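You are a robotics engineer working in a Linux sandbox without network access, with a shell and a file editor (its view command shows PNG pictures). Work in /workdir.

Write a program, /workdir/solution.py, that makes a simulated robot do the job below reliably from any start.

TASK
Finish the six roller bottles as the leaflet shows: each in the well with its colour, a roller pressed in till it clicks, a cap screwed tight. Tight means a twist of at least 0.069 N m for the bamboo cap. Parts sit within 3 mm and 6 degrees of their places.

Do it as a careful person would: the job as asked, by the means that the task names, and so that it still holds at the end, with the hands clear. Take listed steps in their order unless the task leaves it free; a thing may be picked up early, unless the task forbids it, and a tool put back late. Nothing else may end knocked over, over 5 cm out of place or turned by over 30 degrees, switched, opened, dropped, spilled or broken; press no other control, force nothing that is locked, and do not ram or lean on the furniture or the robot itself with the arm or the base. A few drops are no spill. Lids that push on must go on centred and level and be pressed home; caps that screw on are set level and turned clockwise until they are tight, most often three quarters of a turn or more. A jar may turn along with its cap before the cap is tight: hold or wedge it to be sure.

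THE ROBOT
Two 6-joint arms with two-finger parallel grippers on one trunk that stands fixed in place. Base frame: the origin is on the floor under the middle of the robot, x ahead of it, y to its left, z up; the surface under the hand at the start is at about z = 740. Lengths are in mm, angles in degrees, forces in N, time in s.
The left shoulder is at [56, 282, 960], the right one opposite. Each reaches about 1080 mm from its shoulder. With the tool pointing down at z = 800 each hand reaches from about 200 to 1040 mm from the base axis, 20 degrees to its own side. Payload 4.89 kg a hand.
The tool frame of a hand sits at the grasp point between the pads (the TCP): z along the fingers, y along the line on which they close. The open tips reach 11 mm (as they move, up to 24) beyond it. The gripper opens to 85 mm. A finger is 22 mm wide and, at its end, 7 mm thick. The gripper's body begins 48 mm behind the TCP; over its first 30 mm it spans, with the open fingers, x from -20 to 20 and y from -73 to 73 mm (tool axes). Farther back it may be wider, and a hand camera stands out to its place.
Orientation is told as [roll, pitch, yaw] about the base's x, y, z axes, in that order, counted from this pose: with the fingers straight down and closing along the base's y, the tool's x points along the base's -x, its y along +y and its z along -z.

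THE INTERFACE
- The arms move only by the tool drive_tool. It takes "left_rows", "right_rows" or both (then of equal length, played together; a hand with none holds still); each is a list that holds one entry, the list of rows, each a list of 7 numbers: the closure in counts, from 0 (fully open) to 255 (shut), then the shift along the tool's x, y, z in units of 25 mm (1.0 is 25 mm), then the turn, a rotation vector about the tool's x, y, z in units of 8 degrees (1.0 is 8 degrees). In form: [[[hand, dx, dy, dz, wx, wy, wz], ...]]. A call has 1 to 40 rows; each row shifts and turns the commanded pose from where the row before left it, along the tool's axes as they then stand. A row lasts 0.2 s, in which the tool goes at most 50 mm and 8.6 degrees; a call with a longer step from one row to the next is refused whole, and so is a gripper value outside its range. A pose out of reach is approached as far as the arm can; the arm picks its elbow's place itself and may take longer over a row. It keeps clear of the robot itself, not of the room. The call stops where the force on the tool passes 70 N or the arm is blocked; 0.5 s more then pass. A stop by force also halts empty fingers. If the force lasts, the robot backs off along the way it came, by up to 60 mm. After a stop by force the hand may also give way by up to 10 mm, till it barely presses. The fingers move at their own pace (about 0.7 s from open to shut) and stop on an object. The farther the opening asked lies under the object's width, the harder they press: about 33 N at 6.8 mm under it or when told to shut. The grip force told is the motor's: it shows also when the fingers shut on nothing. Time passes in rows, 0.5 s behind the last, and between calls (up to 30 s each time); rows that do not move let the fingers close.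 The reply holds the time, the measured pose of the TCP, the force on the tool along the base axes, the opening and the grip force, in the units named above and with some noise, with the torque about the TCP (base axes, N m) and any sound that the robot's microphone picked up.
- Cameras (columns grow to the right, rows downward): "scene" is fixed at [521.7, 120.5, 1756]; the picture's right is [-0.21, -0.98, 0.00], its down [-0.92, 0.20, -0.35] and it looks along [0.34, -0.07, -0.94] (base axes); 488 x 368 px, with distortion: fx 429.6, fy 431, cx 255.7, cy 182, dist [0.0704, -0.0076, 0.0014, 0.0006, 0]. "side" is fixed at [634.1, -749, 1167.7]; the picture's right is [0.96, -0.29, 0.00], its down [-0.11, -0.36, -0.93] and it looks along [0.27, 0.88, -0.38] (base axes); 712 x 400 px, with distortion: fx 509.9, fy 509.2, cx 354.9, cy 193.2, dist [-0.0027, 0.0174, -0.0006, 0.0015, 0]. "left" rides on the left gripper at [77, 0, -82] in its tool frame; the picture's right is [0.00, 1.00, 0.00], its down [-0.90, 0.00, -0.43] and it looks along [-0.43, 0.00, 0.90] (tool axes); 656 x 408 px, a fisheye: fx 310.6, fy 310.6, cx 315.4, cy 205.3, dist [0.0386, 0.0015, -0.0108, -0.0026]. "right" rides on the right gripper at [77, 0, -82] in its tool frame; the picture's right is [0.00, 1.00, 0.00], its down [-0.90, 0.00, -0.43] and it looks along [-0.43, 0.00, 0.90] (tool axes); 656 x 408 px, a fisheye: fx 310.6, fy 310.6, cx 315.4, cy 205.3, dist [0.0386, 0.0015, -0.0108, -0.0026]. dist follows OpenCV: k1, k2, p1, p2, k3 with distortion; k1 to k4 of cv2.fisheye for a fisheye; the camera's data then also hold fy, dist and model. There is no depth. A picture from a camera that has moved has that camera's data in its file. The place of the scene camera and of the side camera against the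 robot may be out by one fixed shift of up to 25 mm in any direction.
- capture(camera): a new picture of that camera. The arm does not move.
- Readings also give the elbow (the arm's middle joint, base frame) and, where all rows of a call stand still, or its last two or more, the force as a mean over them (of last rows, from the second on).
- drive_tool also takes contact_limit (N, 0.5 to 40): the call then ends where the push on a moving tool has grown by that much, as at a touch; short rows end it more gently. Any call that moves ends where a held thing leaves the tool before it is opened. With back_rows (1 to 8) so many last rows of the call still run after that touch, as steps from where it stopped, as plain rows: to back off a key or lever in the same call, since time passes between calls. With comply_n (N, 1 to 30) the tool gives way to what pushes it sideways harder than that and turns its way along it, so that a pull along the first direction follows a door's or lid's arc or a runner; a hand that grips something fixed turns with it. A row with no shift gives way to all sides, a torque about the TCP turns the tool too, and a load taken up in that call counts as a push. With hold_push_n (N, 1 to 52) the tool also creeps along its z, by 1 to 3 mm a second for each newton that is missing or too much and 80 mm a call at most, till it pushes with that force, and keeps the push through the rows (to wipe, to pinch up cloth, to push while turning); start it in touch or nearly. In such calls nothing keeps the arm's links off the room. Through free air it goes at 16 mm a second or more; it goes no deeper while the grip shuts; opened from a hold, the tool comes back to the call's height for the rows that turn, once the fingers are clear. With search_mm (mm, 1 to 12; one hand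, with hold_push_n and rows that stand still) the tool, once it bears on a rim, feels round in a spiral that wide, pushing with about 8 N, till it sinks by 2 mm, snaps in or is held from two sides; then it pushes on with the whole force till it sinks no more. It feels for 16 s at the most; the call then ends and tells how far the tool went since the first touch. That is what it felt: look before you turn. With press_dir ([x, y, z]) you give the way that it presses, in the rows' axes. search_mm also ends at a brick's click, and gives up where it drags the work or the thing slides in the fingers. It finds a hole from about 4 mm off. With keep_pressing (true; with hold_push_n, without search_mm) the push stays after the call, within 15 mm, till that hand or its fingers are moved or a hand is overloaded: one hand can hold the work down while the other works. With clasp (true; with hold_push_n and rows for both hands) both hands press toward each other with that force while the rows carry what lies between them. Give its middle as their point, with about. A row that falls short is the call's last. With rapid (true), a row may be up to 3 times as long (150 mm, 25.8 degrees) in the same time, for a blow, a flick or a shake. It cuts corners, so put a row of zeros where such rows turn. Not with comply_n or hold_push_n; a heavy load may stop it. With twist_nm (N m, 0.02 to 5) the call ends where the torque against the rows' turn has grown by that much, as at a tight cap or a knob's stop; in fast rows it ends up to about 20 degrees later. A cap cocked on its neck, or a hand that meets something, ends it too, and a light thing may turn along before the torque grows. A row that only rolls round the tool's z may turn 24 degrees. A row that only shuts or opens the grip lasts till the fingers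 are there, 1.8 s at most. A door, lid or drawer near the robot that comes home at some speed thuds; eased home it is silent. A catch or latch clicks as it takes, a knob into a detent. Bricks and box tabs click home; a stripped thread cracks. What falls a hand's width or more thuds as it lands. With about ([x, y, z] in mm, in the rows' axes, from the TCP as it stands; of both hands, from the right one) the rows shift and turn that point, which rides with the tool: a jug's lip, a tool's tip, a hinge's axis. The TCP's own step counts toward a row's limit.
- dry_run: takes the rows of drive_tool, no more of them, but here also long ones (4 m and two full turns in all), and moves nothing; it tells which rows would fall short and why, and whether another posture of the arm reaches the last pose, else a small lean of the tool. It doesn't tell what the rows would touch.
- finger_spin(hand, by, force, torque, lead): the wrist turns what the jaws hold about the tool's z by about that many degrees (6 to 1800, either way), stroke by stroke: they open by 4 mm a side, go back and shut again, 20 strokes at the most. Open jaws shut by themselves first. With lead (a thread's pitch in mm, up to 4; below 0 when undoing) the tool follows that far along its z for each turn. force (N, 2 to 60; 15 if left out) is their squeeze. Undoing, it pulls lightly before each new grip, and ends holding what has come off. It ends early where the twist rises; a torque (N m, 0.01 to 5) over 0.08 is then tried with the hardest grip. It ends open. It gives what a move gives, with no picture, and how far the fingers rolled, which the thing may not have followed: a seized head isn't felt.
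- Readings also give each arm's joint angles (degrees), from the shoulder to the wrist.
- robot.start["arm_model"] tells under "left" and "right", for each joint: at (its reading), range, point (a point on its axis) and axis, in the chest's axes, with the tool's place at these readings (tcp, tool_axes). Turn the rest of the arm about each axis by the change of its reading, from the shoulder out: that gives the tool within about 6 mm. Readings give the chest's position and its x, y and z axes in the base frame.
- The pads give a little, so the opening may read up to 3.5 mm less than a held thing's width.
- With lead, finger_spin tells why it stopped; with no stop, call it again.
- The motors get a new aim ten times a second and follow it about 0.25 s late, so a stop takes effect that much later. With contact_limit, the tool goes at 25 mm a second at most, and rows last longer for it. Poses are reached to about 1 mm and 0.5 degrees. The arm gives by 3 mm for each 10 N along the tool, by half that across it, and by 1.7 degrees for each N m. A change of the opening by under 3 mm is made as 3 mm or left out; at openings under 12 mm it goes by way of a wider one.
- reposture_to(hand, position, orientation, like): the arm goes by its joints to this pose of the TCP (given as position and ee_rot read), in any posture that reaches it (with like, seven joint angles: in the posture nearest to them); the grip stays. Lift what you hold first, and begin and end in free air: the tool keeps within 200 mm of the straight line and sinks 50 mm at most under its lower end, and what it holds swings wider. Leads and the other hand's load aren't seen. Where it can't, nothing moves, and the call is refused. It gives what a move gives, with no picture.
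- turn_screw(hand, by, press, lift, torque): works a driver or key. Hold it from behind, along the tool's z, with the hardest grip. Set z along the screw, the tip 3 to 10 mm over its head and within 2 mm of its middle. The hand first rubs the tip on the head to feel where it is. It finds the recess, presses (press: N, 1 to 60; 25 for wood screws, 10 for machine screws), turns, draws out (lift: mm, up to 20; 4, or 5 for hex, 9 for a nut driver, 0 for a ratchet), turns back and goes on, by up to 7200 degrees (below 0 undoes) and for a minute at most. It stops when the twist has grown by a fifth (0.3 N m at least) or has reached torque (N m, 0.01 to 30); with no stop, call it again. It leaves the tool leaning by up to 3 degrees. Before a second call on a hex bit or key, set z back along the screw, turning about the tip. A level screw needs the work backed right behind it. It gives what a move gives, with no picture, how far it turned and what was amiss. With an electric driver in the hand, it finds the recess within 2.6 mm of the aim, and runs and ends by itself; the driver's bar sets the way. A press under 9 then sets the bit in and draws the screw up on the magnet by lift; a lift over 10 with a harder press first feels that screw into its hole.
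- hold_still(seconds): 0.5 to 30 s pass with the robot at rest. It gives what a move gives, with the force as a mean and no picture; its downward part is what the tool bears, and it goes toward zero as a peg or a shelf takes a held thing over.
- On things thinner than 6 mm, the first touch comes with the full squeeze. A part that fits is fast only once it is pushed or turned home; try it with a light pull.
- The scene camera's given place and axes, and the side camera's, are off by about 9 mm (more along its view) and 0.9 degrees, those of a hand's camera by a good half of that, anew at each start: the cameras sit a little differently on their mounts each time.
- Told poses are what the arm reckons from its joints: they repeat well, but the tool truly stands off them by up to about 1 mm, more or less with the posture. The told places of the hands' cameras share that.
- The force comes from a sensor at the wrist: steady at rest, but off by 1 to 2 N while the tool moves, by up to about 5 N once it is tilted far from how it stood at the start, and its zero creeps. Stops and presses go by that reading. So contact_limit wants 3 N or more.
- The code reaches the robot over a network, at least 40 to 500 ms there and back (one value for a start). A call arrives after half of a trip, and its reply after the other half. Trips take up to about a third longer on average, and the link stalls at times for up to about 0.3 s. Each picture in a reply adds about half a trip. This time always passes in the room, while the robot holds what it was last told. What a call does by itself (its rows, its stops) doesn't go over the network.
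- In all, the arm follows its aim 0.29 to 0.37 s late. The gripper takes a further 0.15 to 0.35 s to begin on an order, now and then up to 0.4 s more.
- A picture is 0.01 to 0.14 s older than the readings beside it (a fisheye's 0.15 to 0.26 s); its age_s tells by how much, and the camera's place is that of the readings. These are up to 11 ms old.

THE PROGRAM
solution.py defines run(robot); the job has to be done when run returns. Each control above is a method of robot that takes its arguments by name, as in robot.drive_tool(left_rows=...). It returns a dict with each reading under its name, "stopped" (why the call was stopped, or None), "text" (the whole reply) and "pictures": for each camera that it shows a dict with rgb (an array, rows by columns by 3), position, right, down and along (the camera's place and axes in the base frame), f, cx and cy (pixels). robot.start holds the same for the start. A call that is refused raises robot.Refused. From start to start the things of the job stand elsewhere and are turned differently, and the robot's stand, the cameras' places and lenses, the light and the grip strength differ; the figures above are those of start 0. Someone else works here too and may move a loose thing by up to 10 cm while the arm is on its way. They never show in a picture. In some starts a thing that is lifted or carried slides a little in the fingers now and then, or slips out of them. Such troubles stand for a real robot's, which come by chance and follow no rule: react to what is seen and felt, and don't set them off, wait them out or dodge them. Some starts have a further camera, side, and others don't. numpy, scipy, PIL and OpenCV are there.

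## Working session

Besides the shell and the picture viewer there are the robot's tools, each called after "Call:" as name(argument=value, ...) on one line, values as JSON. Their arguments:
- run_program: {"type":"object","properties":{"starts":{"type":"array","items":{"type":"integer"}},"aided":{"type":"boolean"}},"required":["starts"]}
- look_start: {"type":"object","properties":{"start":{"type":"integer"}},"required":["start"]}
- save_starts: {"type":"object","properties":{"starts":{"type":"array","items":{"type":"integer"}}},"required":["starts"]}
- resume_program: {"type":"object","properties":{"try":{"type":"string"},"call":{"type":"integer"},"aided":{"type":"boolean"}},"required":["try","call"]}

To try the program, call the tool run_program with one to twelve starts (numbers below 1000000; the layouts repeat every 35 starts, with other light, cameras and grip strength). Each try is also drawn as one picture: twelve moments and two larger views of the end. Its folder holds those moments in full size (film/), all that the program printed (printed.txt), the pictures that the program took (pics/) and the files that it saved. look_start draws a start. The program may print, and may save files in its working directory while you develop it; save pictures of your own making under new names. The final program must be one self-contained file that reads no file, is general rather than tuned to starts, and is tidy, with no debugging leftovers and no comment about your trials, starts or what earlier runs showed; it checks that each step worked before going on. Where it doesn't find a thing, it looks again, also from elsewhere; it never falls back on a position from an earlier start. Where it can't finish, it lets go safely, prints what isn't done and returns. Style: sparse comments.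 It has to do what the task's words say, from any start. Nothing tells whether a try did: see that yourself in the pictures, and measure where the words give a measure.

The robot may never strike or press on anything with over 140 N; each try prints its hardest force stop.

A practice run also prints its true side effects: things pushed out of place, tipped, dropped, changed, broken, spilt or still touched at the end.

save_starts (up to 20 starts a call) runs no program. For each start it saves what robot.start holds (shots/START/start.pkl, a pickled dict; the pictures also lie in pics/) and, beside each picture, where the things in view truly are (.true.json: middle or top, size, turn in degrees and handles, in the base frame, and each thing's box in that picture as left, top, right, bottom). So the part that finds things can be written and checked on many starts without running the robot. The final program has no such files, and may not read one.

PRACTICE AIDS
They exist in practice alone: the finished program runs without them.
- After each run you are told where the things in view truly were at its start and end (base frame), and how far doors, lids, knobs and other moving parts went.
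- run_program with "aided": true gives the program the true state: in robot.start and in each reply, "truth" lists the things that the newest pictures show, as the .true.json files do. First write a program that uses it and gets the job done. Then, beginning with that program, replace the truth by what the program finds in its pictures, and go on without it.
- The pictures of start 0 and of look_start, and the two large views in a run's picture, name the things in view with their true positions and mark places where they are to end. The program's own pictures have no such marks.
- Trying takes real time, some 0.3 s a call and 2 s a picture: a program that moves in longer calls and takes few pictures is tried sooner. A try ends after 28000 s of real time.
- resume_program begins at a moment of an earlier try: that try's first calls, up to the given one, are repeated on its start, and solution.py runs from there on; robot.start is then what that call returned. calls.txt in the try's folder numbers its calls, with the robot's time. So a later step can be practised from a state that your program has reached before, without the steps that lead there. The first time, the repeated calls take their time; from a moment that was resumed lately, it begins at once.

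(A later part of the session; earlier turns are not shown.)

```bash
    entry: tuple  # how far over its final height it meets its seat, and comes to rest by itself
    hue: float = None
    strength: float = None
    hollow: int = 0  # 1 if the top is open, -1 if the foot is
    taper: float = 0.0

    def __post_init__(self):
        self.half, self.radius = -self.profile[0][0], max(radius for _, radius in self.profile)

'''+s[b:]
a=s.index("BOTTLE_PROFILE ="); b=s.index("LEVELS =")
s=s[:a]+'''BOTTLES = [Kind(f"{colour} bottle", ((-32, 10), (22, 10), (22.1, 7.2), (32, 7.2)),
                grip=(-32, 22), bare=(-8, 45), entry=(18, 0), hue=hue, strength=strength, hollow=1)
           for colour, hue, strength in (("purple", -96, 0.48), ("blue", -140, 0.76), ("green", 126, 0.6),
                                         ("yellow", 49, 0.85), ("orange", 23, 0.96), ("pink", -24, 0.38))]
ROLLER = Kind("roller", ((-11, 4.3), (-10.3, 4.9), (-3.9, 4.9), (-3.8, 7.25), (7.6, 6.45), (8.6, 5.3)),
              grip=(-3.8, 7.6), bare=(-5.3, 3), entry=(7.5, 1.5), taper=0.07)
CAP = Kind("cap", ((-15, 10.5), (14, 10.5), (15, 9.7)),
           grip=(-15, 14), bare=(-11, 4), entry=(24, 5), hue=40, strength=0.4, hollow=-1)
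'''+s[b:]
s+='''

def dot_colours(views, block):
    """The kind of bottle that belongs in each well."""
    tints = np.median([sample(view.tint, view.project(block.world(DOTS))) for view in views], 0)
    _, choice = linear_sum_assignment(wrap(azimuth(tints)[:, None] - [kind.hue for kind in BOTTLES]) ** 2)
    return [BOTTLES[index] for index in choice]
'''
open('/workdir/src/f_parts.py','w').write(s)
s=open('/workdir/src/a_core.py').read().replace("import least_squares","import least_squares, linear_sum_assignment").replace("from functools","from dataclasses import dataclass\nfrom functools"); open('/workdir/src/a_core.py','w').write(s)

s=open('/workdir/src/g_scene.py').read()
s=s.replace('''    def mounted(self):
        return [self.seat(well, kind) for well, kinds in enumerate(self.seated) for kind in kinds]''','''    def mounted(self, without=()):
        return [self.seat(well, kind) for well, kinds in enumerate(self.seated) for kind in kinds if well not in without]''')
s=s.replace("for part in self.parts + self.mounted():\n            if part not in","for part in self.parts + self.mounted(without):\n            if part not in")
s=s.replace('"""The heights of everything, widened by each of the margins."""','"""The heights of all but the named parts, wells or block, widened by each of the margins."""')
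s=s.replace("        self.ground[:back, first:last] = TABLE\n","        self.ground[:back - 290] = TABLE + 35\n        self.ground[:back, first:last] = TABLE\n")
s=s.replace("part.fill(seen[0]) > 0.7","max(map(part.fill, seen[:2])) > (0.55 if part.kind in BOTTLES else 0.7)")
open('/workdir/src/g_scene.py','w').write(s)
s=open('/workdir/src/i_job.py').read()
s=s.replace("        entry, rest = kind.entry\n","        entry, rest = kind.entry\n        arm.sounds = \"\"\n")
open('/workdir/src/i_job.py','w').write(s)
E
cat > src/dbg.py <<'E'


# ---- development logging (not part of the final program)
import pickle as _pk, time as _tm, traceback as _tb, builtins as _bi
_LOG = open('log.txt', 'w', buffering=1); _VF = open('views.pkl', 'wb'); _ST = dict(calls=0, views=0, depth=0, t=0, truth=None)
def _f(x):
    if isinstance(x, Part): return f"<{x.kind.name} {_f(x.centre)} ax{np.round(x.axis, 2).tolist()} s{x.score:.2f} l{x.lead:.2f}>"
    if isinstance(x, Kind): return x.name
    if isinstance(x, Arm): return x.name
    if isinstance(x, View): return f"v{x.n}"
    if isinstance(x, Frame): return f"F({x.origin[0]:.1f},{x.origin[1]:.1f},{x.yaw:.1f})"
    if isinstance(x, Grasp): return f"G(m{x.merit:.1f} {x.arm.name} {_f(x.p)} {_f(x.R)} o{x.opening:.0f} b{x.bite:.1f} d{int(x.direct)})"
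    if isinstance(x, np.ndarray) and x.shape == (3, 3): return 'R' + str(np.round(Rotation.from_matrix(x @ TOOL_DOWN).as_euler('xyz', degrees=True)).astype(int).tolist()).replace(' ', '')
    if isinstance(x, np.ndarray): return str(np.round(x.astype(float), 1).tolist()).replace(' ', '') if x.size < 12 else 'arr'
    if isinstance(x, (list, tuple)): return '[' + ','.join(map(_f, x)) + ']' if len(x) < 25 else 'list'
    if isinstance(x, (float, np.floating)): return f"{x:.2f}"
    return str(x)
def _log(*a): _LOG.write(f"{_ST['calls']:4d} " + ' ' * _ST['depth'] + ' '.join(x if isinstance(x, str) else _f(x) for x in a) + '\n')
def _wrap(owner, name, after=None, enter=True):
    fn = getattr(owner, name) if owner else globals()[name]
    def w(*a, **k):
        if enter: _log(name, *a[bool(owner):])
        _ST['depth'] += 1
        try: r = fn(*a, **k)
        except Setback as e:
            if not getattr(e, 'seen', 0): e.seen = 1; _log('!!', name, str(e))
            raise
        finally: _ST['depth'] -= 1
        if after: _log(' =' + name, *after(r, *a))
        return r
    setattr(owner, name, w) if owner else globals().__setitem__(name, w)
def _near(c):
    T = [t for t in _ST['truth'] or [] if t['name'] != 'bottle block']
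    if not T: return ''
    t = min(T, key=lambda t: norm(c - t['centre'])); return f"TRUE {t['name']} err{_f(c - t['centre'])} tilt{t['tilt']}" if norm(c - t['centre']) < 25 else ''
def _picture(self):
    r = self.robot.capture(camera=self.name); pic = dict(r['pictures'][self.name]); v = View(pic, self)
    _ST['calls'] += 1; v.n = _ST['views']; _ST['views'] += 1; _ST['truth'] = r.get('truth')
    pic['rgb'] = None; sc = _ST['job'].scene
    _pk.dump(dict(call=_ST['calls'], arm=self.name, pose=self.pose(), width=self.width(), pic=pic, truth=r.get('truth'), mount=self.mount,
        held=self.held and (self.held.kind.name, self.held.centre, self.held.axis), block=sc.block and (sc.block.origin, sc.block.yaw),
        fix={k.name: (f.origin, f.yaw) for k, f in sc.fixtures.items()}, seated=[[k.name for k in s] for s in sc.seated],
        parts=[(p.kind.name, p.centre, p.axis, p.score, p.lead) for p in sc.parts]), _VF); _VF.flush()
    return v
Arm.picture = _picture
_DL = open('drive.txt', 'w', buffering=1)
class _Robot:
    def __init__(s, r): s.r = r
    def __getattr__(s, n): return getattr(s.r, n)
    def drive_tool(s, **k):
        _ST['calls'] += 1; r = s.r.drive_tool(**k); h = 'left' if 'left_rows' in k else 'right'
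        _DL.write(f"{_ST['calls']} t{r['time']} {h[0]} n{len(k[h + '_rows'][0])} {[(a, b) for a, b in k.items() if 'rows' not in a and 'dir' not in a]} " + ' '.join(str(np.array(r[f'{h}_{x}']).tolist()).replace(' ', '') for x in ('position', 'ee_rot', 'force', 'wrist_torque', 'grip_width')) + f" {r['stopped'] or ''} {r.get('heard') or ''}\n")
        if r.get('heard'): _log('HEARD', str(r['heard']))
        return r
for _n in ('overview', 'fetch', 'mount', 'seat_bottle', 'press_roller', 'screw_cap', 'bring_block', 'return_block', 'recover'): _wrap(Job, _n)
_wrap(Job, 'calibrate', lambda r, j, a: (j.scene.block, a.mount, [k.name[:2] for k in j.order]))
_wrap(Job, 'survey', lambda r, j, a: (list(j.scene.fixtures.values()), '\n' + '\n'.join('          ' + _f(p) for p in j.scene.parts)))
_wrap(Job, 'locate_block', lambda r, j: (j.scene.block,), False)
_wrap(Job, 'inspect', lambda r, j, p: (r, f"v{_ST['views'] - 1}", _near(r.centre)))
_wrap(Job, 'pick', lambda r, j, *a: (j.arm.held, j.arm.width()))
_wrap(Job, 'set_down', lambda r, j: (r,), False)
_wrap(Job, 'check_held', lambda r, j, v: (v, j.arm.held, _near(v.tool[0] + v.tool[1] @ j.arm.held.centre)), False)
_wrap(Job, 'take_block', lambda r, j, *a: (j.arm, r[0], r[-1]), False)
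_wrap(Arm, 'lower', lambda r, a, p: (p, r), False)
_wrap(Arm, 'push', lambda r, a, f: (f, a.pose()[0]), False)
_wrap(Arm, 'screw', lambda r, a, *x: (r, a.pose()[0], a.links.solve(*a.pose())[1][2]), False)
_wrap(None, 'track_block', lambda r, v, b: (v, r), False)
_init = Job.__init__
def _jinit(self, robot): _init(self, robot); _ST['job'] = self
Job.__init__ = _jinit
_run = run
def run(robot):
    t, c = _tm.time(), _tm.process_time()
    try: _run(_Robot(robot))
    except Exception: _log(_tb.format_exc()); print(_tb.format_exc()[-600:])
    _log(f"real {_tm.time() - t:.0f} cpu {_tm.process_time() - c:.0f}")
E
cat > build.sh <<'E'
#!/bin/sh
# ./build.sh -> development build with logging; ./build.sh final -> the finished program
cd /workdir
if [ "$1" = final ]; then cat src/[a-i]_*.py > solution.py; else cat src/[a-i]_*.py src/dbg.py $1 > solution.py; fi
python -m py_compile solution.py && wc -l solution.py
E
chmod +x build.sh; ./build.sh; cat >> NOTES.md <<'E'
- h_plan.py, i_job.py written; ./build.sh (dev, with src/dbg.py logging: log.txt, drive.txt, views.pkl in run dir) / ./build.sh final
E
cat > t15.py <<'E'
from lib import *
cal=pickle.load(open('cal.pkl','rb'))
rd={f'{h}_{k}':v for h,y in (('left',450),('right',-450)) for k,v in (('position',[480,y,1050]),('ee_rot',[0,0,0]),('grip_width',85))}
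class Rb: start=rd
def eul(R): return np.round(Rotation.from_matrix(R @ TOOL_DOWN).as_euler('xyz', degrees=True))
for s in (27,13):
    V,A=mkviews(s,cal[s]); J=Job(Rb); sc=J.scene; sc.block=Frame(*cal[s]['block'])
    lv=[V[i] for i in (0,5,6,7,8)]; rv=V[17:21]
    F=[Frame(*f) for f in cal[s]['fix']]
    sc.set_fixtures({LEFT_TRAY:LEFT_TRAY.find(lv,F[0]),RIGHT_TRAY:RIGHT_TRAY.find(rv,F[1]),LEAFLET:LEAFLET.find(lv,F[2])})
    sc.refresh(lv,np.array([820,400,740]),(330,330)); sc.refresh(rv,np.array([820,-230,740]),(330,330))
    for p in sc.parts:
        J.arm=J.left if p.kind in BOTTLES else J.right
        t=time.time(); g=J.best_grasp(p); t1=time.time()
        vp=viewpoint(sc.relief(p),J.arm,p.centre,UP,175); t2=time.time(); r=route(sc.relief(),J.arm,*vp)
        a=p.axis@g.R
        print(p.kind.name,p.centre.round(),p.axis.round(1),'m%.1f'%g.merit,g.arm.name,eul(g.R),'o%.0f b%.1f'%(g.opening,g.bite),g.direct,'slant',round(np.degrees(np.arctan2(a[0],-a[2]))),((p.centre-g.p)@g.R).round(1),'%.1f %.1f'%(t1-t,t2-t1),eul(vp[1]),len(r))
    rel=sc.relief(sc.block); goal=work_place(rel,sc.block); print(goal.origin,goal.yaw)
    for a in J.arms: m,_,ps=plan_block_grasp(rel,a,[sc.block,goal],np.arange(-40,41,10)); print(m,[(p.round(),eul(R)) for p,R in ps])
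    home=sc.block; sc.block=goal; sc.parts=[]; sc.seated=[[k,ROLLER,CAP] for k in BOTTLES]; t=time.time()
    fr=plan_slide(sc.relief(sc.block,*range(6)),goal,home); print([(f.origin[:2].round(),round(f.yaw)) for f in fr[::12]],home.origin,home.yaw)
    for a in J.arms: m,_,ps=plan_block_grasp(sc.relief(sc.block),a,fr,[-112, -104, -96, 96, 104, 112]); print(m,[(p.round(),eul(R)) for p,R in ps[::12]],time.time()-t)
E
python t15.py
```

```text
1572 solution.py
purple bottle [930. 441. 780.] [0. 0. 1.] m9.4 left [ 0.  0. 11.] o32 b10.2 True slant 0 [-0.8 -0.  19.1] 0.2 0.1 [  2.  16. -76.] 1
blue bottle [889. 379. 780.] [-0.  0.  1.] m9.4 left [ 0.  0. -0.] o32 b9.5 True slant 0 [ 1.5  0.  23.4] 0.2 0.1 [ -2.  12. -63.] 1
green bottle [896. 519. 772.] [ 0. -0.  1.] m9.4 left [0. 0. 0.] o32 b9.6 True slant 0 [ 1.4  0.  18.2] 0.2 0.1 [  7.  20. -57.] 1
yellow bottle [902. 207. 746.] [ 0.5 -0.9 -0.1] m7.3 left [  0.  -0. -61.] o32 b6.2 False slant -93 [-21.6   0.   19.6] 0.2 0.1 [  5.  13. -86.] 1
orange bottle [975. 362. 771.] [-0.1 -0.   1. ] m9.4 left [ 0. -5. 36.] o32 b10.6 True slant -1 [-0.4 -0.  17.1] 0.2 0.1 [  -2.   16. -127.] 1
pink bottle [890. 312. 779.] [-0.1 -0.1  1. ] m9.4 left [ 0. -0. 52.] o32 b9.2 True slant 5 [-3.6  0.  23.1] 0.2 0.1 [ 11.  11. -60.] 1
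cap [722. 178. 774.] [-0.  -0.1  1. ] m9.4 right [ 0.  0. 84.] o33 b11.0 True slant 5 [-0.7  0.  15.7] 0.2 0.1 [ -6.  12. 134.] 1
cap [864. -58. 759.] [ 0.8 -0.7 -0. ] m6.1 right [  0.  -3. 138.] o33 b4.7 False slant 87 [21.3 -0.  18.6] 0.2 0.1 [-10.  14. 104.] 1
cap [856. -80. 759.] [ 0.9 -0.5 -0. ] m6.5 right [ 0.  0. 58.] o42 b6.8 False slant -90 [-4.2  0.  14.5] 0.3 0.1 [-3. 12. 97.] 1
cap [933. -69. 759.] [-0.8 -0.6 -0. ] m8.6 right [ -0. -45.  40.] o33 b6.5 True slant 45 [ 2.2  0.  20.1] 0.2 0.1 [  2.  14. 136.] 1
cap [ 813. -357.  751.] [-0.7  0.7  0. ] m8.5 right [  0. -42. -43.] o33 b6.5 True slant 48 [ 1.2 -0.  20.7] 0.2 0.1 [-1. 12. 23.] 1
cap [ 752. -145.  763.] [-0. -0.  1.] m9.3 right [ 0. -0. 26.] o33 b9.7 True slant 0 [ 1.3 -0.  19.6] 0.2 0.1 [-9. 17. 43.] 1
cap [ 802. -231.  761.] [ 0.1 -0.8  0.5] m9.0 right [  0. -13.  94.] o33 b9.1 True slant 45 [-8. -0. 25.] 0.2 0.1 [ 5. 12. 22.] 1
roller [ 743. -220.  755.] [-0.1  1.  -0.1] m5.6 right [  0. -21.   3.] o35 b4.3 False slant 110 [ 6.7 -0.  19.8] 0.3 0.1 [ 0. 15. 34.] 1
roller [ 898. -215.  755.] [-0.3  1.  -0.1] m7.6 right [  0.  49. 107.] o26 b3.8 True slant -46 [-4.7 -0.  23. ] 0.2 0.1 [-7. 15. 97.] 1
roller [ 693. -161.  755.] [ 0.2  1.  -0.1] m6.0 right [ 0.  4. -5.] o35 b4.9 False slant -134 [-6.1  0.  18.9] 0.3 0.1 [ 8. 16. 35.] 1
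roller [ 817. -274.  755.] [ 0.8 -0.5 -0.1] m7.1 right [ -0.   0. -33.] o26 b5.9 False slant -94 [ 0.7  0.  18.8] 0.2 0.1 [ 5. 19. 26.] 1
roller [ 979. -261.  747.] [ 0.7  0.7 -0.1] m7.0 right [-0. -9. 44.] o27 b5.2 False slant -103 [ 2.1 -0.  20.2] 0.2 0.1 [  5.  20. 122.] 1
roller [ 673. -202.  747.] [-0.6 -0.8 -0.1] m5.6 right [  0. -47.  55.] o19 b3.8 True slant 47 [ 3.5  0.  24.2] 0.2 0.1 [ 4. 12. 25.] 1
[580.  60.   0.] 90.0
2.049980682546101 [(array([732., 158., 763.]), array([  0.,   0., -28.])), (array([580.,  60., 763.]), array([  0.,   0., -90.]))]
2.047246999012414 [(array([732., 158., 763.]), array([  0.,   0., -28.])), (array([580.,  60., 763.]), array([  0.,   0., -90.]))]
[(array([580.,  60.]), 90), (array([620.,  98.]), 111), (array([732., 158.]), 152)] [732.43189685 157.68405514   0.        ] 152.0435630420398
-13.912752096361801 [(array([580., -36., 763.]), array([  0.,   0., -90.])), (array([654.,   8., 763.]), array([  0.,   0., -69.])), (array([817., 113., 763.]), array([  0.,   0., -28.]))] 0.8862895965576172
-13.937946966015883 [(array([580., 156., 763.]), array([ 0.,  0., 90.])), (array([586., 187., 763.]), array([  0.,   0., 111.])), (array([648., 203., 763.]), array([  0.,   0., 152.]))] 1.462022066116333
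purple bottle [809. 200. 780.] [-0.  0.  1.] m9.4 left [  0.   0. -18.] o32 b9.8 True slant 0 [-1.2 -0.  18.5] 0.2 0.1 [  1.  13. -26.] 1
blue bottle [813. 460. 750.] [0.1 1.  0. ] m8.3 left [  0. -45. -95.] o32 b6.1 True slant 45 [-0.8 -0.  23.8] 0.2 0.1 [10. 16. 26.] 1
green bottle [831. 286. 778.] [-0.  -0.1  1. ] m9.4 left [ 0. -0. 79.] o32 b9.1 True slant 6 [ 1.4 -0.  20.9] 0.2 0.1 [  7.  12. -10.] 1
yellow bottle [845. 366. 780.] [-0. -0.  1.] m9.4 left [  0.   0. -28.] o32 b10.6 True slant 0 [-0.4 -0.  22.4] 0.2 0.1 [  5.  13. -34.] 1
orange bottle [890. 403. 778.] [-0.  -0.1  1. ] m9.4 left [ 0.  0. 63.] o32 b9.3 True slant 4 [ 1.5 -0.  17. ] 0.2 0.1 [  8.  13. -46.] 1
pink bottle [952. 318. 779.] [-0.1 -0.   1. ] m9.4 left [ 0. -0. 43.] o32 b11.0 True slant 4 [-0.8  0.  19.5] 0.2 0.1 [  -4.   16. -105.] 1
cap [1076. -361.  751.] [-0.5  0.7  0.4] m5.7 right [  0.  40. 138.] o39 b9.0 False slant -26 [ 1.3 -0.  21.9] 0.2 0.1 [  2.  20. 162.] 1
cap [1100. -292.  753.] [-0.6 -0.5  0.6] m7.9 right [   0.   48. -137.] o33 b10.3 True slant -4 [ 1.7 -0.  20.2] 0.2 0.1 [  -3.   19. -161.] 1
cap [ 889. -252.  759.] [ 1. -0.  0.] m7.3 right [  0. -13.  -2.] o33 b5.8 False slant -103 [-4.2 -0.  20.7] 0.2 0.1 [-2. 16. 78.] 1
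cap [ 950. -251.  759.] [-1.   0.1 -0. ] m7.8 right [  0. -43.  -6.] o28 b5.7 True slant 47 [ 1.9  0.  21.6] 0.2 0.1 [-7. 17. 98.] 1
cap [ 954. -370.  759.] [-0.6  0.7  0.4] m9.1 right [  0. -24. -51.] o33 b8.7 True slant 45 [-1.5  0.  19.4] 0.2 0.1 [-11.  12.  77.] 1
cap [ 941. -297.  759.] [-0.8  0.6  0. ] m7.4 right [  0.  45. 144.] o29 b4.9 True slant -45 [-5.4  0.  19.4] 0.2 0.1 [-2. 14. 94.] 1
roller [ 789. -345.  755.] [-0.   1.  -0.1] m5.7 right [  0. -15.  -2.] o35 b4.0 False slant 115 [ 7.  -0.  20.2] 0.4 0.1 [ 2. 12. 19.] 1
roller [ 859. -213.  755.] [-0.3  1.  -0.1] m5.9 right [  0.   5. -73.] o21 b3.2 False slant 99 [ 6.2 -0.  21.9] 0.2 0.1 [-3. 17. 65.] 1
roller [ 830. -137.  747.] [-1.   0.2 -0.1] m5.9 right [  0.  -2. -99.] o35 b4.8 False slant 161 [-6.2 -0.  19.2] 0.4 0.1 [-3. 12. 63.] 1
roller [ 808. -386.  755.] [-0.1  1.  -0.1] m7.6 right [ -0. -45. -85.] o24 b3.8 True slant 49 [ 4.   0.  23.4] 0.2 0.1 [ 9. 16. 10.] 1
roller [ 712. -319.  747.] [-0.9 -0.4 -0.1] m7.4 right [   0.   48. -154.] o27 b3.8 True slant -46 [-4.7 -0.  23. ] 0.2 0.1 [10. 16. 27.] 1
roller [ 756. -427.  747.] [ 0.9  0.4 -0.1] m7.7 right [-0. 46. 21.] o26 b3.8 True slant -48 [-4.4 -0.  23.2] 0.2 0.1 [ 3. 13. 20.] 1
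[600.  60.   0.] 90.0
2.3426829518741465 [(array([806.,  19., 763.]), array([  0.,   0., -96.])), (array([600.,  60., 763.]), array([  0.,   0., -90.]))]
2.3466901955805493 [(array([806.,  19., 763.]), array([ 0.,  0., 84.])), (array([600.,  60., 763.]), array([ 0.,  0., 90.]))]
[(array([600.,  60.]), 90), (array([650.,  39.]), 88), (array([806.,  19.]), 84)] [805.926643    19.04616127   0.        ] 84.32705968104615
-13.913505653848137 [(array([600., -36., 763.]), array([  0.,   0., -90.])), (array([647., -57., 763.]), array([  0.,   0., -92.])), (array([796., -76., 763.]), array([  0.,   0., -96.]))] 0.8969976902008057
-0.6405940407514005 [(array([600., -62., 766.]), array([  0., -30.,  90.])), (array([646., -83., 766.]), array([  0., -30.,  88.])), (array([ 794., -102.,  766.]), array([  0., -30.,  84.]))] 1.5125045776367188
```

```bash
cd /workdir && wc -l src/* && cat build.sh && cat src/a_core.py src/b_arm.py
```

```text
  146 src/a_core.py
  135 src/b_arm.py
  105 src/c_view.py
   45 src/collect.py
   88 src/d_block.py
   76 src/dbg.py
   80 src/e_fixed.py
  202 src/f_parts.py
  100 src/g_scene.py
  205 src/h_plan.py
  435 src/i_job.py
   65 src/x0.py
 1682 total
#!/bin/sh
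# ./build.sh -> development build with logging; ./build.sh final -> the finished program
cd /workdir
if [ "$1" = final ]; then cat src/[a-i]_*.py > solution.py; else cat src/[a-i]_*.py src/dbg.py $1 > solution.py; fi
python -m py_compile solution.py && wc -l solution.py
"""Finishes six roller bottles: bottles into their wells, rollers pressed in, caps screwed tight.

Lengths are in mm, angles in degrees and forces in N, in the base frame unless said otherwise.
"""
from collections import namedtuple
from contextlib import suppress
from dataclasses import dataclass
from functools import cache, lru_cache
from itertools import product

import cv2
import numpy as np
from scipy import ndimage
from scipy.optimize import least_squares, linear_sum_assignment
from scipy.spatial.transform import Rotation

TABLE = 740.0
UP = np.array([0.0, 0.0, 1.0])
TOOL_DOWN = np.diag([-1.0, 1.0, -1.0])
CAMERA_AT = np.array([77.0, 0.0, -82.0])
CAMERA_AXES = np.array([[0, 1, 0], [-0.9026, 0, -0.4305], [-0.4305, 0, 0.9026]]).T
OPEN = 85.5
RNG = np.random.default_rng(0)


class Setback(Exception):
    """A step did not work and has to be planned anew."""


# ---------------------------------------------------------------- geometry

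def norm(v):
    return np.linalg.norm(v, axis=-1)


def unit(v):
    return v / (norm(v)[..., None] + 1e-12)


def dot(a, b):
    return np.sum(a * b, axis=-1)


def heading(deg):
    a = np.radians(deg)
    return np.stack([np.cos(a), np.sin(a), 0 * a], -1)


def azimuth(v):
    return np.degrees(np.arctan2(v[..., 1], v[..., 0]))


def wrap(deg):
    return (deg + 180) % 360 - 180


def angle(a, b):
    return np.degrees(np.arccos(np.clip(dot(unit(a), unit(b)), -1, 1)))


def turn(rotvec):
    return Rotation.from_rotvec(np.array(rotvec, float), degrees=True).as_matrix()


def turn_between(R0, R1):
    return Rotation.from_matrix(np.swapaxes(R0, -1, -2) @ R1).as_rotvec(degrees=True)


def align(a, b):
    return turn(unit(np.cross(a, b)) * angle(a, b)[..., None])


def tool_axes(roll, pitch, yaw):
    angles = np.stack(np.broadcast_arrays(roll, pitch, yaw), -1)
    return Rotation.from_euler("xyz", angles, degrees=True).as_matrix() @ TOOL_DOWN


def at_height(p, z):
    return np.array([p[0], p[1], z], float)


def grid(*axes):
    return np.stack(np.meshgrid(*axes, indexing="ij"), -1).reshape(-1, len(axes)).astype(float)


def tip(width):
    """How far the finger tips reach beyond the TCP at this opening."""
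    return np.sqrt(57.5 ** 2 - (width / 2 - 5.5) ** 2) - 33


class Frame:
    """A place and a turn about the vertical."""

    def __init__(self, origin, yaw):
        self.origin, self.yaw = np.array(origin, float), float(yaw)
        self.axes = turn(UP * yaw)

    def world(self, local):
        return self.origin + np.asarray(local, float) @ self.axes.T

    def local(self, world):
        return (world - self.origin) @ self.axes


class Linkage:
    """Closed-form kinematics of one arm in its elbow-up posture."""

    UPPER, FORE, OFFSET, WRIST, TOOL = 425.0, 392.0, 134.0, 100.0, 242.0

    def __init__(self, side):
        self.side = side
        self.base = np.array([60.0, 420.0 * side, 960.0])

    def solve(self, p, R):
        """Spare stretch, the wrist's pitch, sway and roll, and the places of its two joints."""
        z = R[..., 2]
        centre = p - self.TOOL * z - self.base
        lean = np.arcsin(np.clip(self.OFFSET / norm(centre[..., :2]), 0, 1))
        out = heading(azimuth(centre) + self.side * np.degrees(lean))
        across = np.cross(UP, out)
        link = unit(np.cross(z, across))
        wrist = centre - self.WRIST * link
        spare = self.UPPER + self.FORE - np.hypot(dot(wrist, out), wrist[..., 2])
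        angles = np.degrees(np.stack([
            np.arctan2(link[..., 2], dot(link, out)),
            np.arcsin(np.clip(dot(z, across), -1, 1)),
            np.arctan2(dot(R[..., 1], link), -dot(R[..., 0], link))], -1))
        forearm = wrist + across * self.side * self.OFFSET
        return spare, angles, self.base + np.stack([centre, wrist, forearm], -2)

    def reaches(self, p, R, margin=4.0):
        spare, angles, _ = self.solve(p, R)
        return (spare > margin) & (spare < 520) & np.all(np.abs(angles) < [72, 60, 167], -1)

    def axes(self, p, angles):
        """The tool's axes at p for a given pitch, sway and roll of the wrist."""
        pitch, sway, roll = np.radians(angles)
        rel = p - self.base
        aside = self.TOOL * np.sin(sway) - self.side * self.OFFSET
        out = heading(azimuth(rel) - np.degrees(np.arcsin(np.clip(aside / norm(rel[:2]), -1, 1))))
        link = out * np.cos(pitch) + UP * np.sin(pitch)
        z = (out * np.sin(pitch) - UP * np.cos(pitch)) * np.cos(sway) + np.cross(UP, out) * np.sin(sway)
        x = -link * np.cos(roll) - np.cross(z, link) * np.sin(roll)
        return np.stack([x, np.cross(z, x), z], -1)


# ---------------------------------------------------------------- arms

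class Arm:
    """One arm with its gripper and camera."""

    def __init__(self, robot, name, readings):
        self.robot, self.name, self.readings = robot, name, readings
        self.side = 1 if name == "left" else -1
        self.links = Linkage(self.side)
        self.mount = np.zeros(6)
        self.opening = OPEN
        self.aim = self.pose()
        self.held = self.load = self.last_seen = self.lost = None
        self.sounds = ""

    def read(self, what):
        return self.readings[f"{self.name}_{what}"]

    def pose(self):
        return np.array(self.read("position"), float), tool_axes(*self.read("ee_rot"))

    def width(self):
        return self.read("grip_width")

    def row(self, shift=(0, 0, 0), spin=(0, 0, 0)):
        closure = round(float(np.clip(255 * (1 - self.opening / OPEN), 0, 255)))
        return [closure] + [float(v) / 25 for v in shift] + [float(v) / 8 for v in spin]

    def drive(self, rows, **options):
        for first in range(0, len(rows), 40):
            try:
                reply = self.robot.drive_tool(**{f"{self.name}_rows": [rows[first:first + 40]]}, **options)
            except self.robot.Refused as refusal:
                raise Setback(f"a move was refused: {refusal}")
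            self.readings.update(reply)
            self.sounds += str(reply.get("heard") or "")
            self.aim = self.pose()
            if reply["stopped"]:
                break
        return reply

    def path(self, start, stops, step=50.0, swing=18.0):
        """Poses along straight lines through the stops, the wrist kept within its range."""
        poses = [start]
        for p1, R1 in stops:
            p0, R0 = poses[-1]
            a0, a1 = self.links.solve(p0, R0)[1], self.links.solve(p1, R1)[1]
            spin = turn_between(R0, R1)
            direct = norm(spin) < 15 and abs(a1[2] - a0[2]) < 120
            sweep = norm(spin) if direct else max(norm(spin), norm(a1 - a0))
            count = int(max(1, np.ceil(np.hypot(norm(p1 - p0) / step, sweep / swing))))
            for t in np.arange(1, count + 1) / count:
                p = p0 + t * (p1 - p0)
                poses.append((p, R0 @ turn(t * spin) if direct else self.links.axes(p, a0 + t * (a1 - a0))))
        return poses

    def follow(self, stops, step=50.0, swing=18.0, settle=2, **options):
        poses = self.path(self.aim, stops, step, swing)
        steps = [(R0.T @ (p1 - p0), turn_between(R0, R1)) for (p0, R0), (p1, R1) in zip(poses, poses[1:])]
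        if any(norm(shift) > 49 or norm(spin) > 8.5 for shift, spin in steps):
            options["rapid"] = True
        reply = self.drive([self.row(*s) for s in steps] + [self.row()] * settle, **options)
        (p, R), (want_p, want_R) = self.pose(), poses[-1]
        off = turn_between(want_R, R)
        if not reply["stopped"] and norm(p - want_p) < 1.5 and norm(off) < 1:
            self.aim = want_p + 0.4 * (p - want_p), want_R @ turn(0.4 * off)
        return reply

    def go(self, *stops, **options):
        """Moves through free air and checks that the last stop is reached."""
        p, R = stops[-1]
        for _ in range(2):
            reply = self.follow(stops, **options)
            if reply["stopped"]:
                self.check_grip()
                raise Setback(f"the {self.name} arm was stopped: {reply['stopped']}")
            if norm(self.pose()[0] - p) < 2 and norm(turn_between(self.pose()[1], R)) < 1.5:
                return
            stops = stops[-1:]
        raise Setback(f"the {self.name} arm fell short")

    def lower(self, p):
        """Moves slowly to p until a touch holds the tool twice; tells how much of the way is left."""
        way, R, left = unit(p - self.aim[0]), self.aim[1], np.inf
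        for _ in range(5):
            reply = self.follow([(p, R)], step=2.5, settle=0, contact_limit=4)
            before, left = left, float((p - self.pose()[0]) @ way)
            if not reply["stopped"] or left < 0.7 or before - left < 0.7:
                break
        return left

    def push(self, force, **options):
        down = [float(v) for v in -self.aim[1][2]]
        self.drive([self.row()] * 8, hold_push_n=force, press_dir=down, **options)
        self.unload()

    def unload(self):
        """Takes back the give of the arm under a downward push."""
        self.drive([self.row(self.aim[1][2] * 0.4 * max(self.read("force")[2] - 3, 0))])

    def screw(self, rows, step, base=False, **options):
        if not base:
            self.free_twist = self.read("wrist_torque")[2]
        reply = self.drive([self.row()] * 3 + [self.row(spin=UP * step)] * rows, hold_push_n=20, **options)
        return max(self.read("wrist_torque")[2] - self.free_twist, 0.08 * bool(reply["stopped"]))

    def release(self):
        self.held = None
        self.grip(min(self.width() + 10, OPEN))

    def check_grip(self):
        if self.held is not None:
            kind = self.held.kind
            if not -3.5 < self.width() - 2 * (kind.half if abs(self.held.axis[1]) > 0.7 else kind.radius) < 1.5:
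                self.lost = self.last_seen
                self.held = None
                raise Setback(f"the {kind.name} is not in the fingers")

    def points(self):
        """The hand with its load, in the tool frame."""
        loaded = self.held is not None or self.load is not None
        points = hand_points(round(self.width() if loaded else self.opening))[0]
        return np.concatenate([points, self.load if self.held is None else self.held.skin(7, 8)]) if loaded else points

    def grip(self, opening):
        self.opening, aim = opening, self.aim
        self.drive([self.row()])
        if norm(self.aim[0] - aim[0]) < 1.5:
            self.aim = aim
        return self.width()

    def picture(self):
        return View(self.robot.capture(camera=self.name)["pictures"][self.name], self)
```

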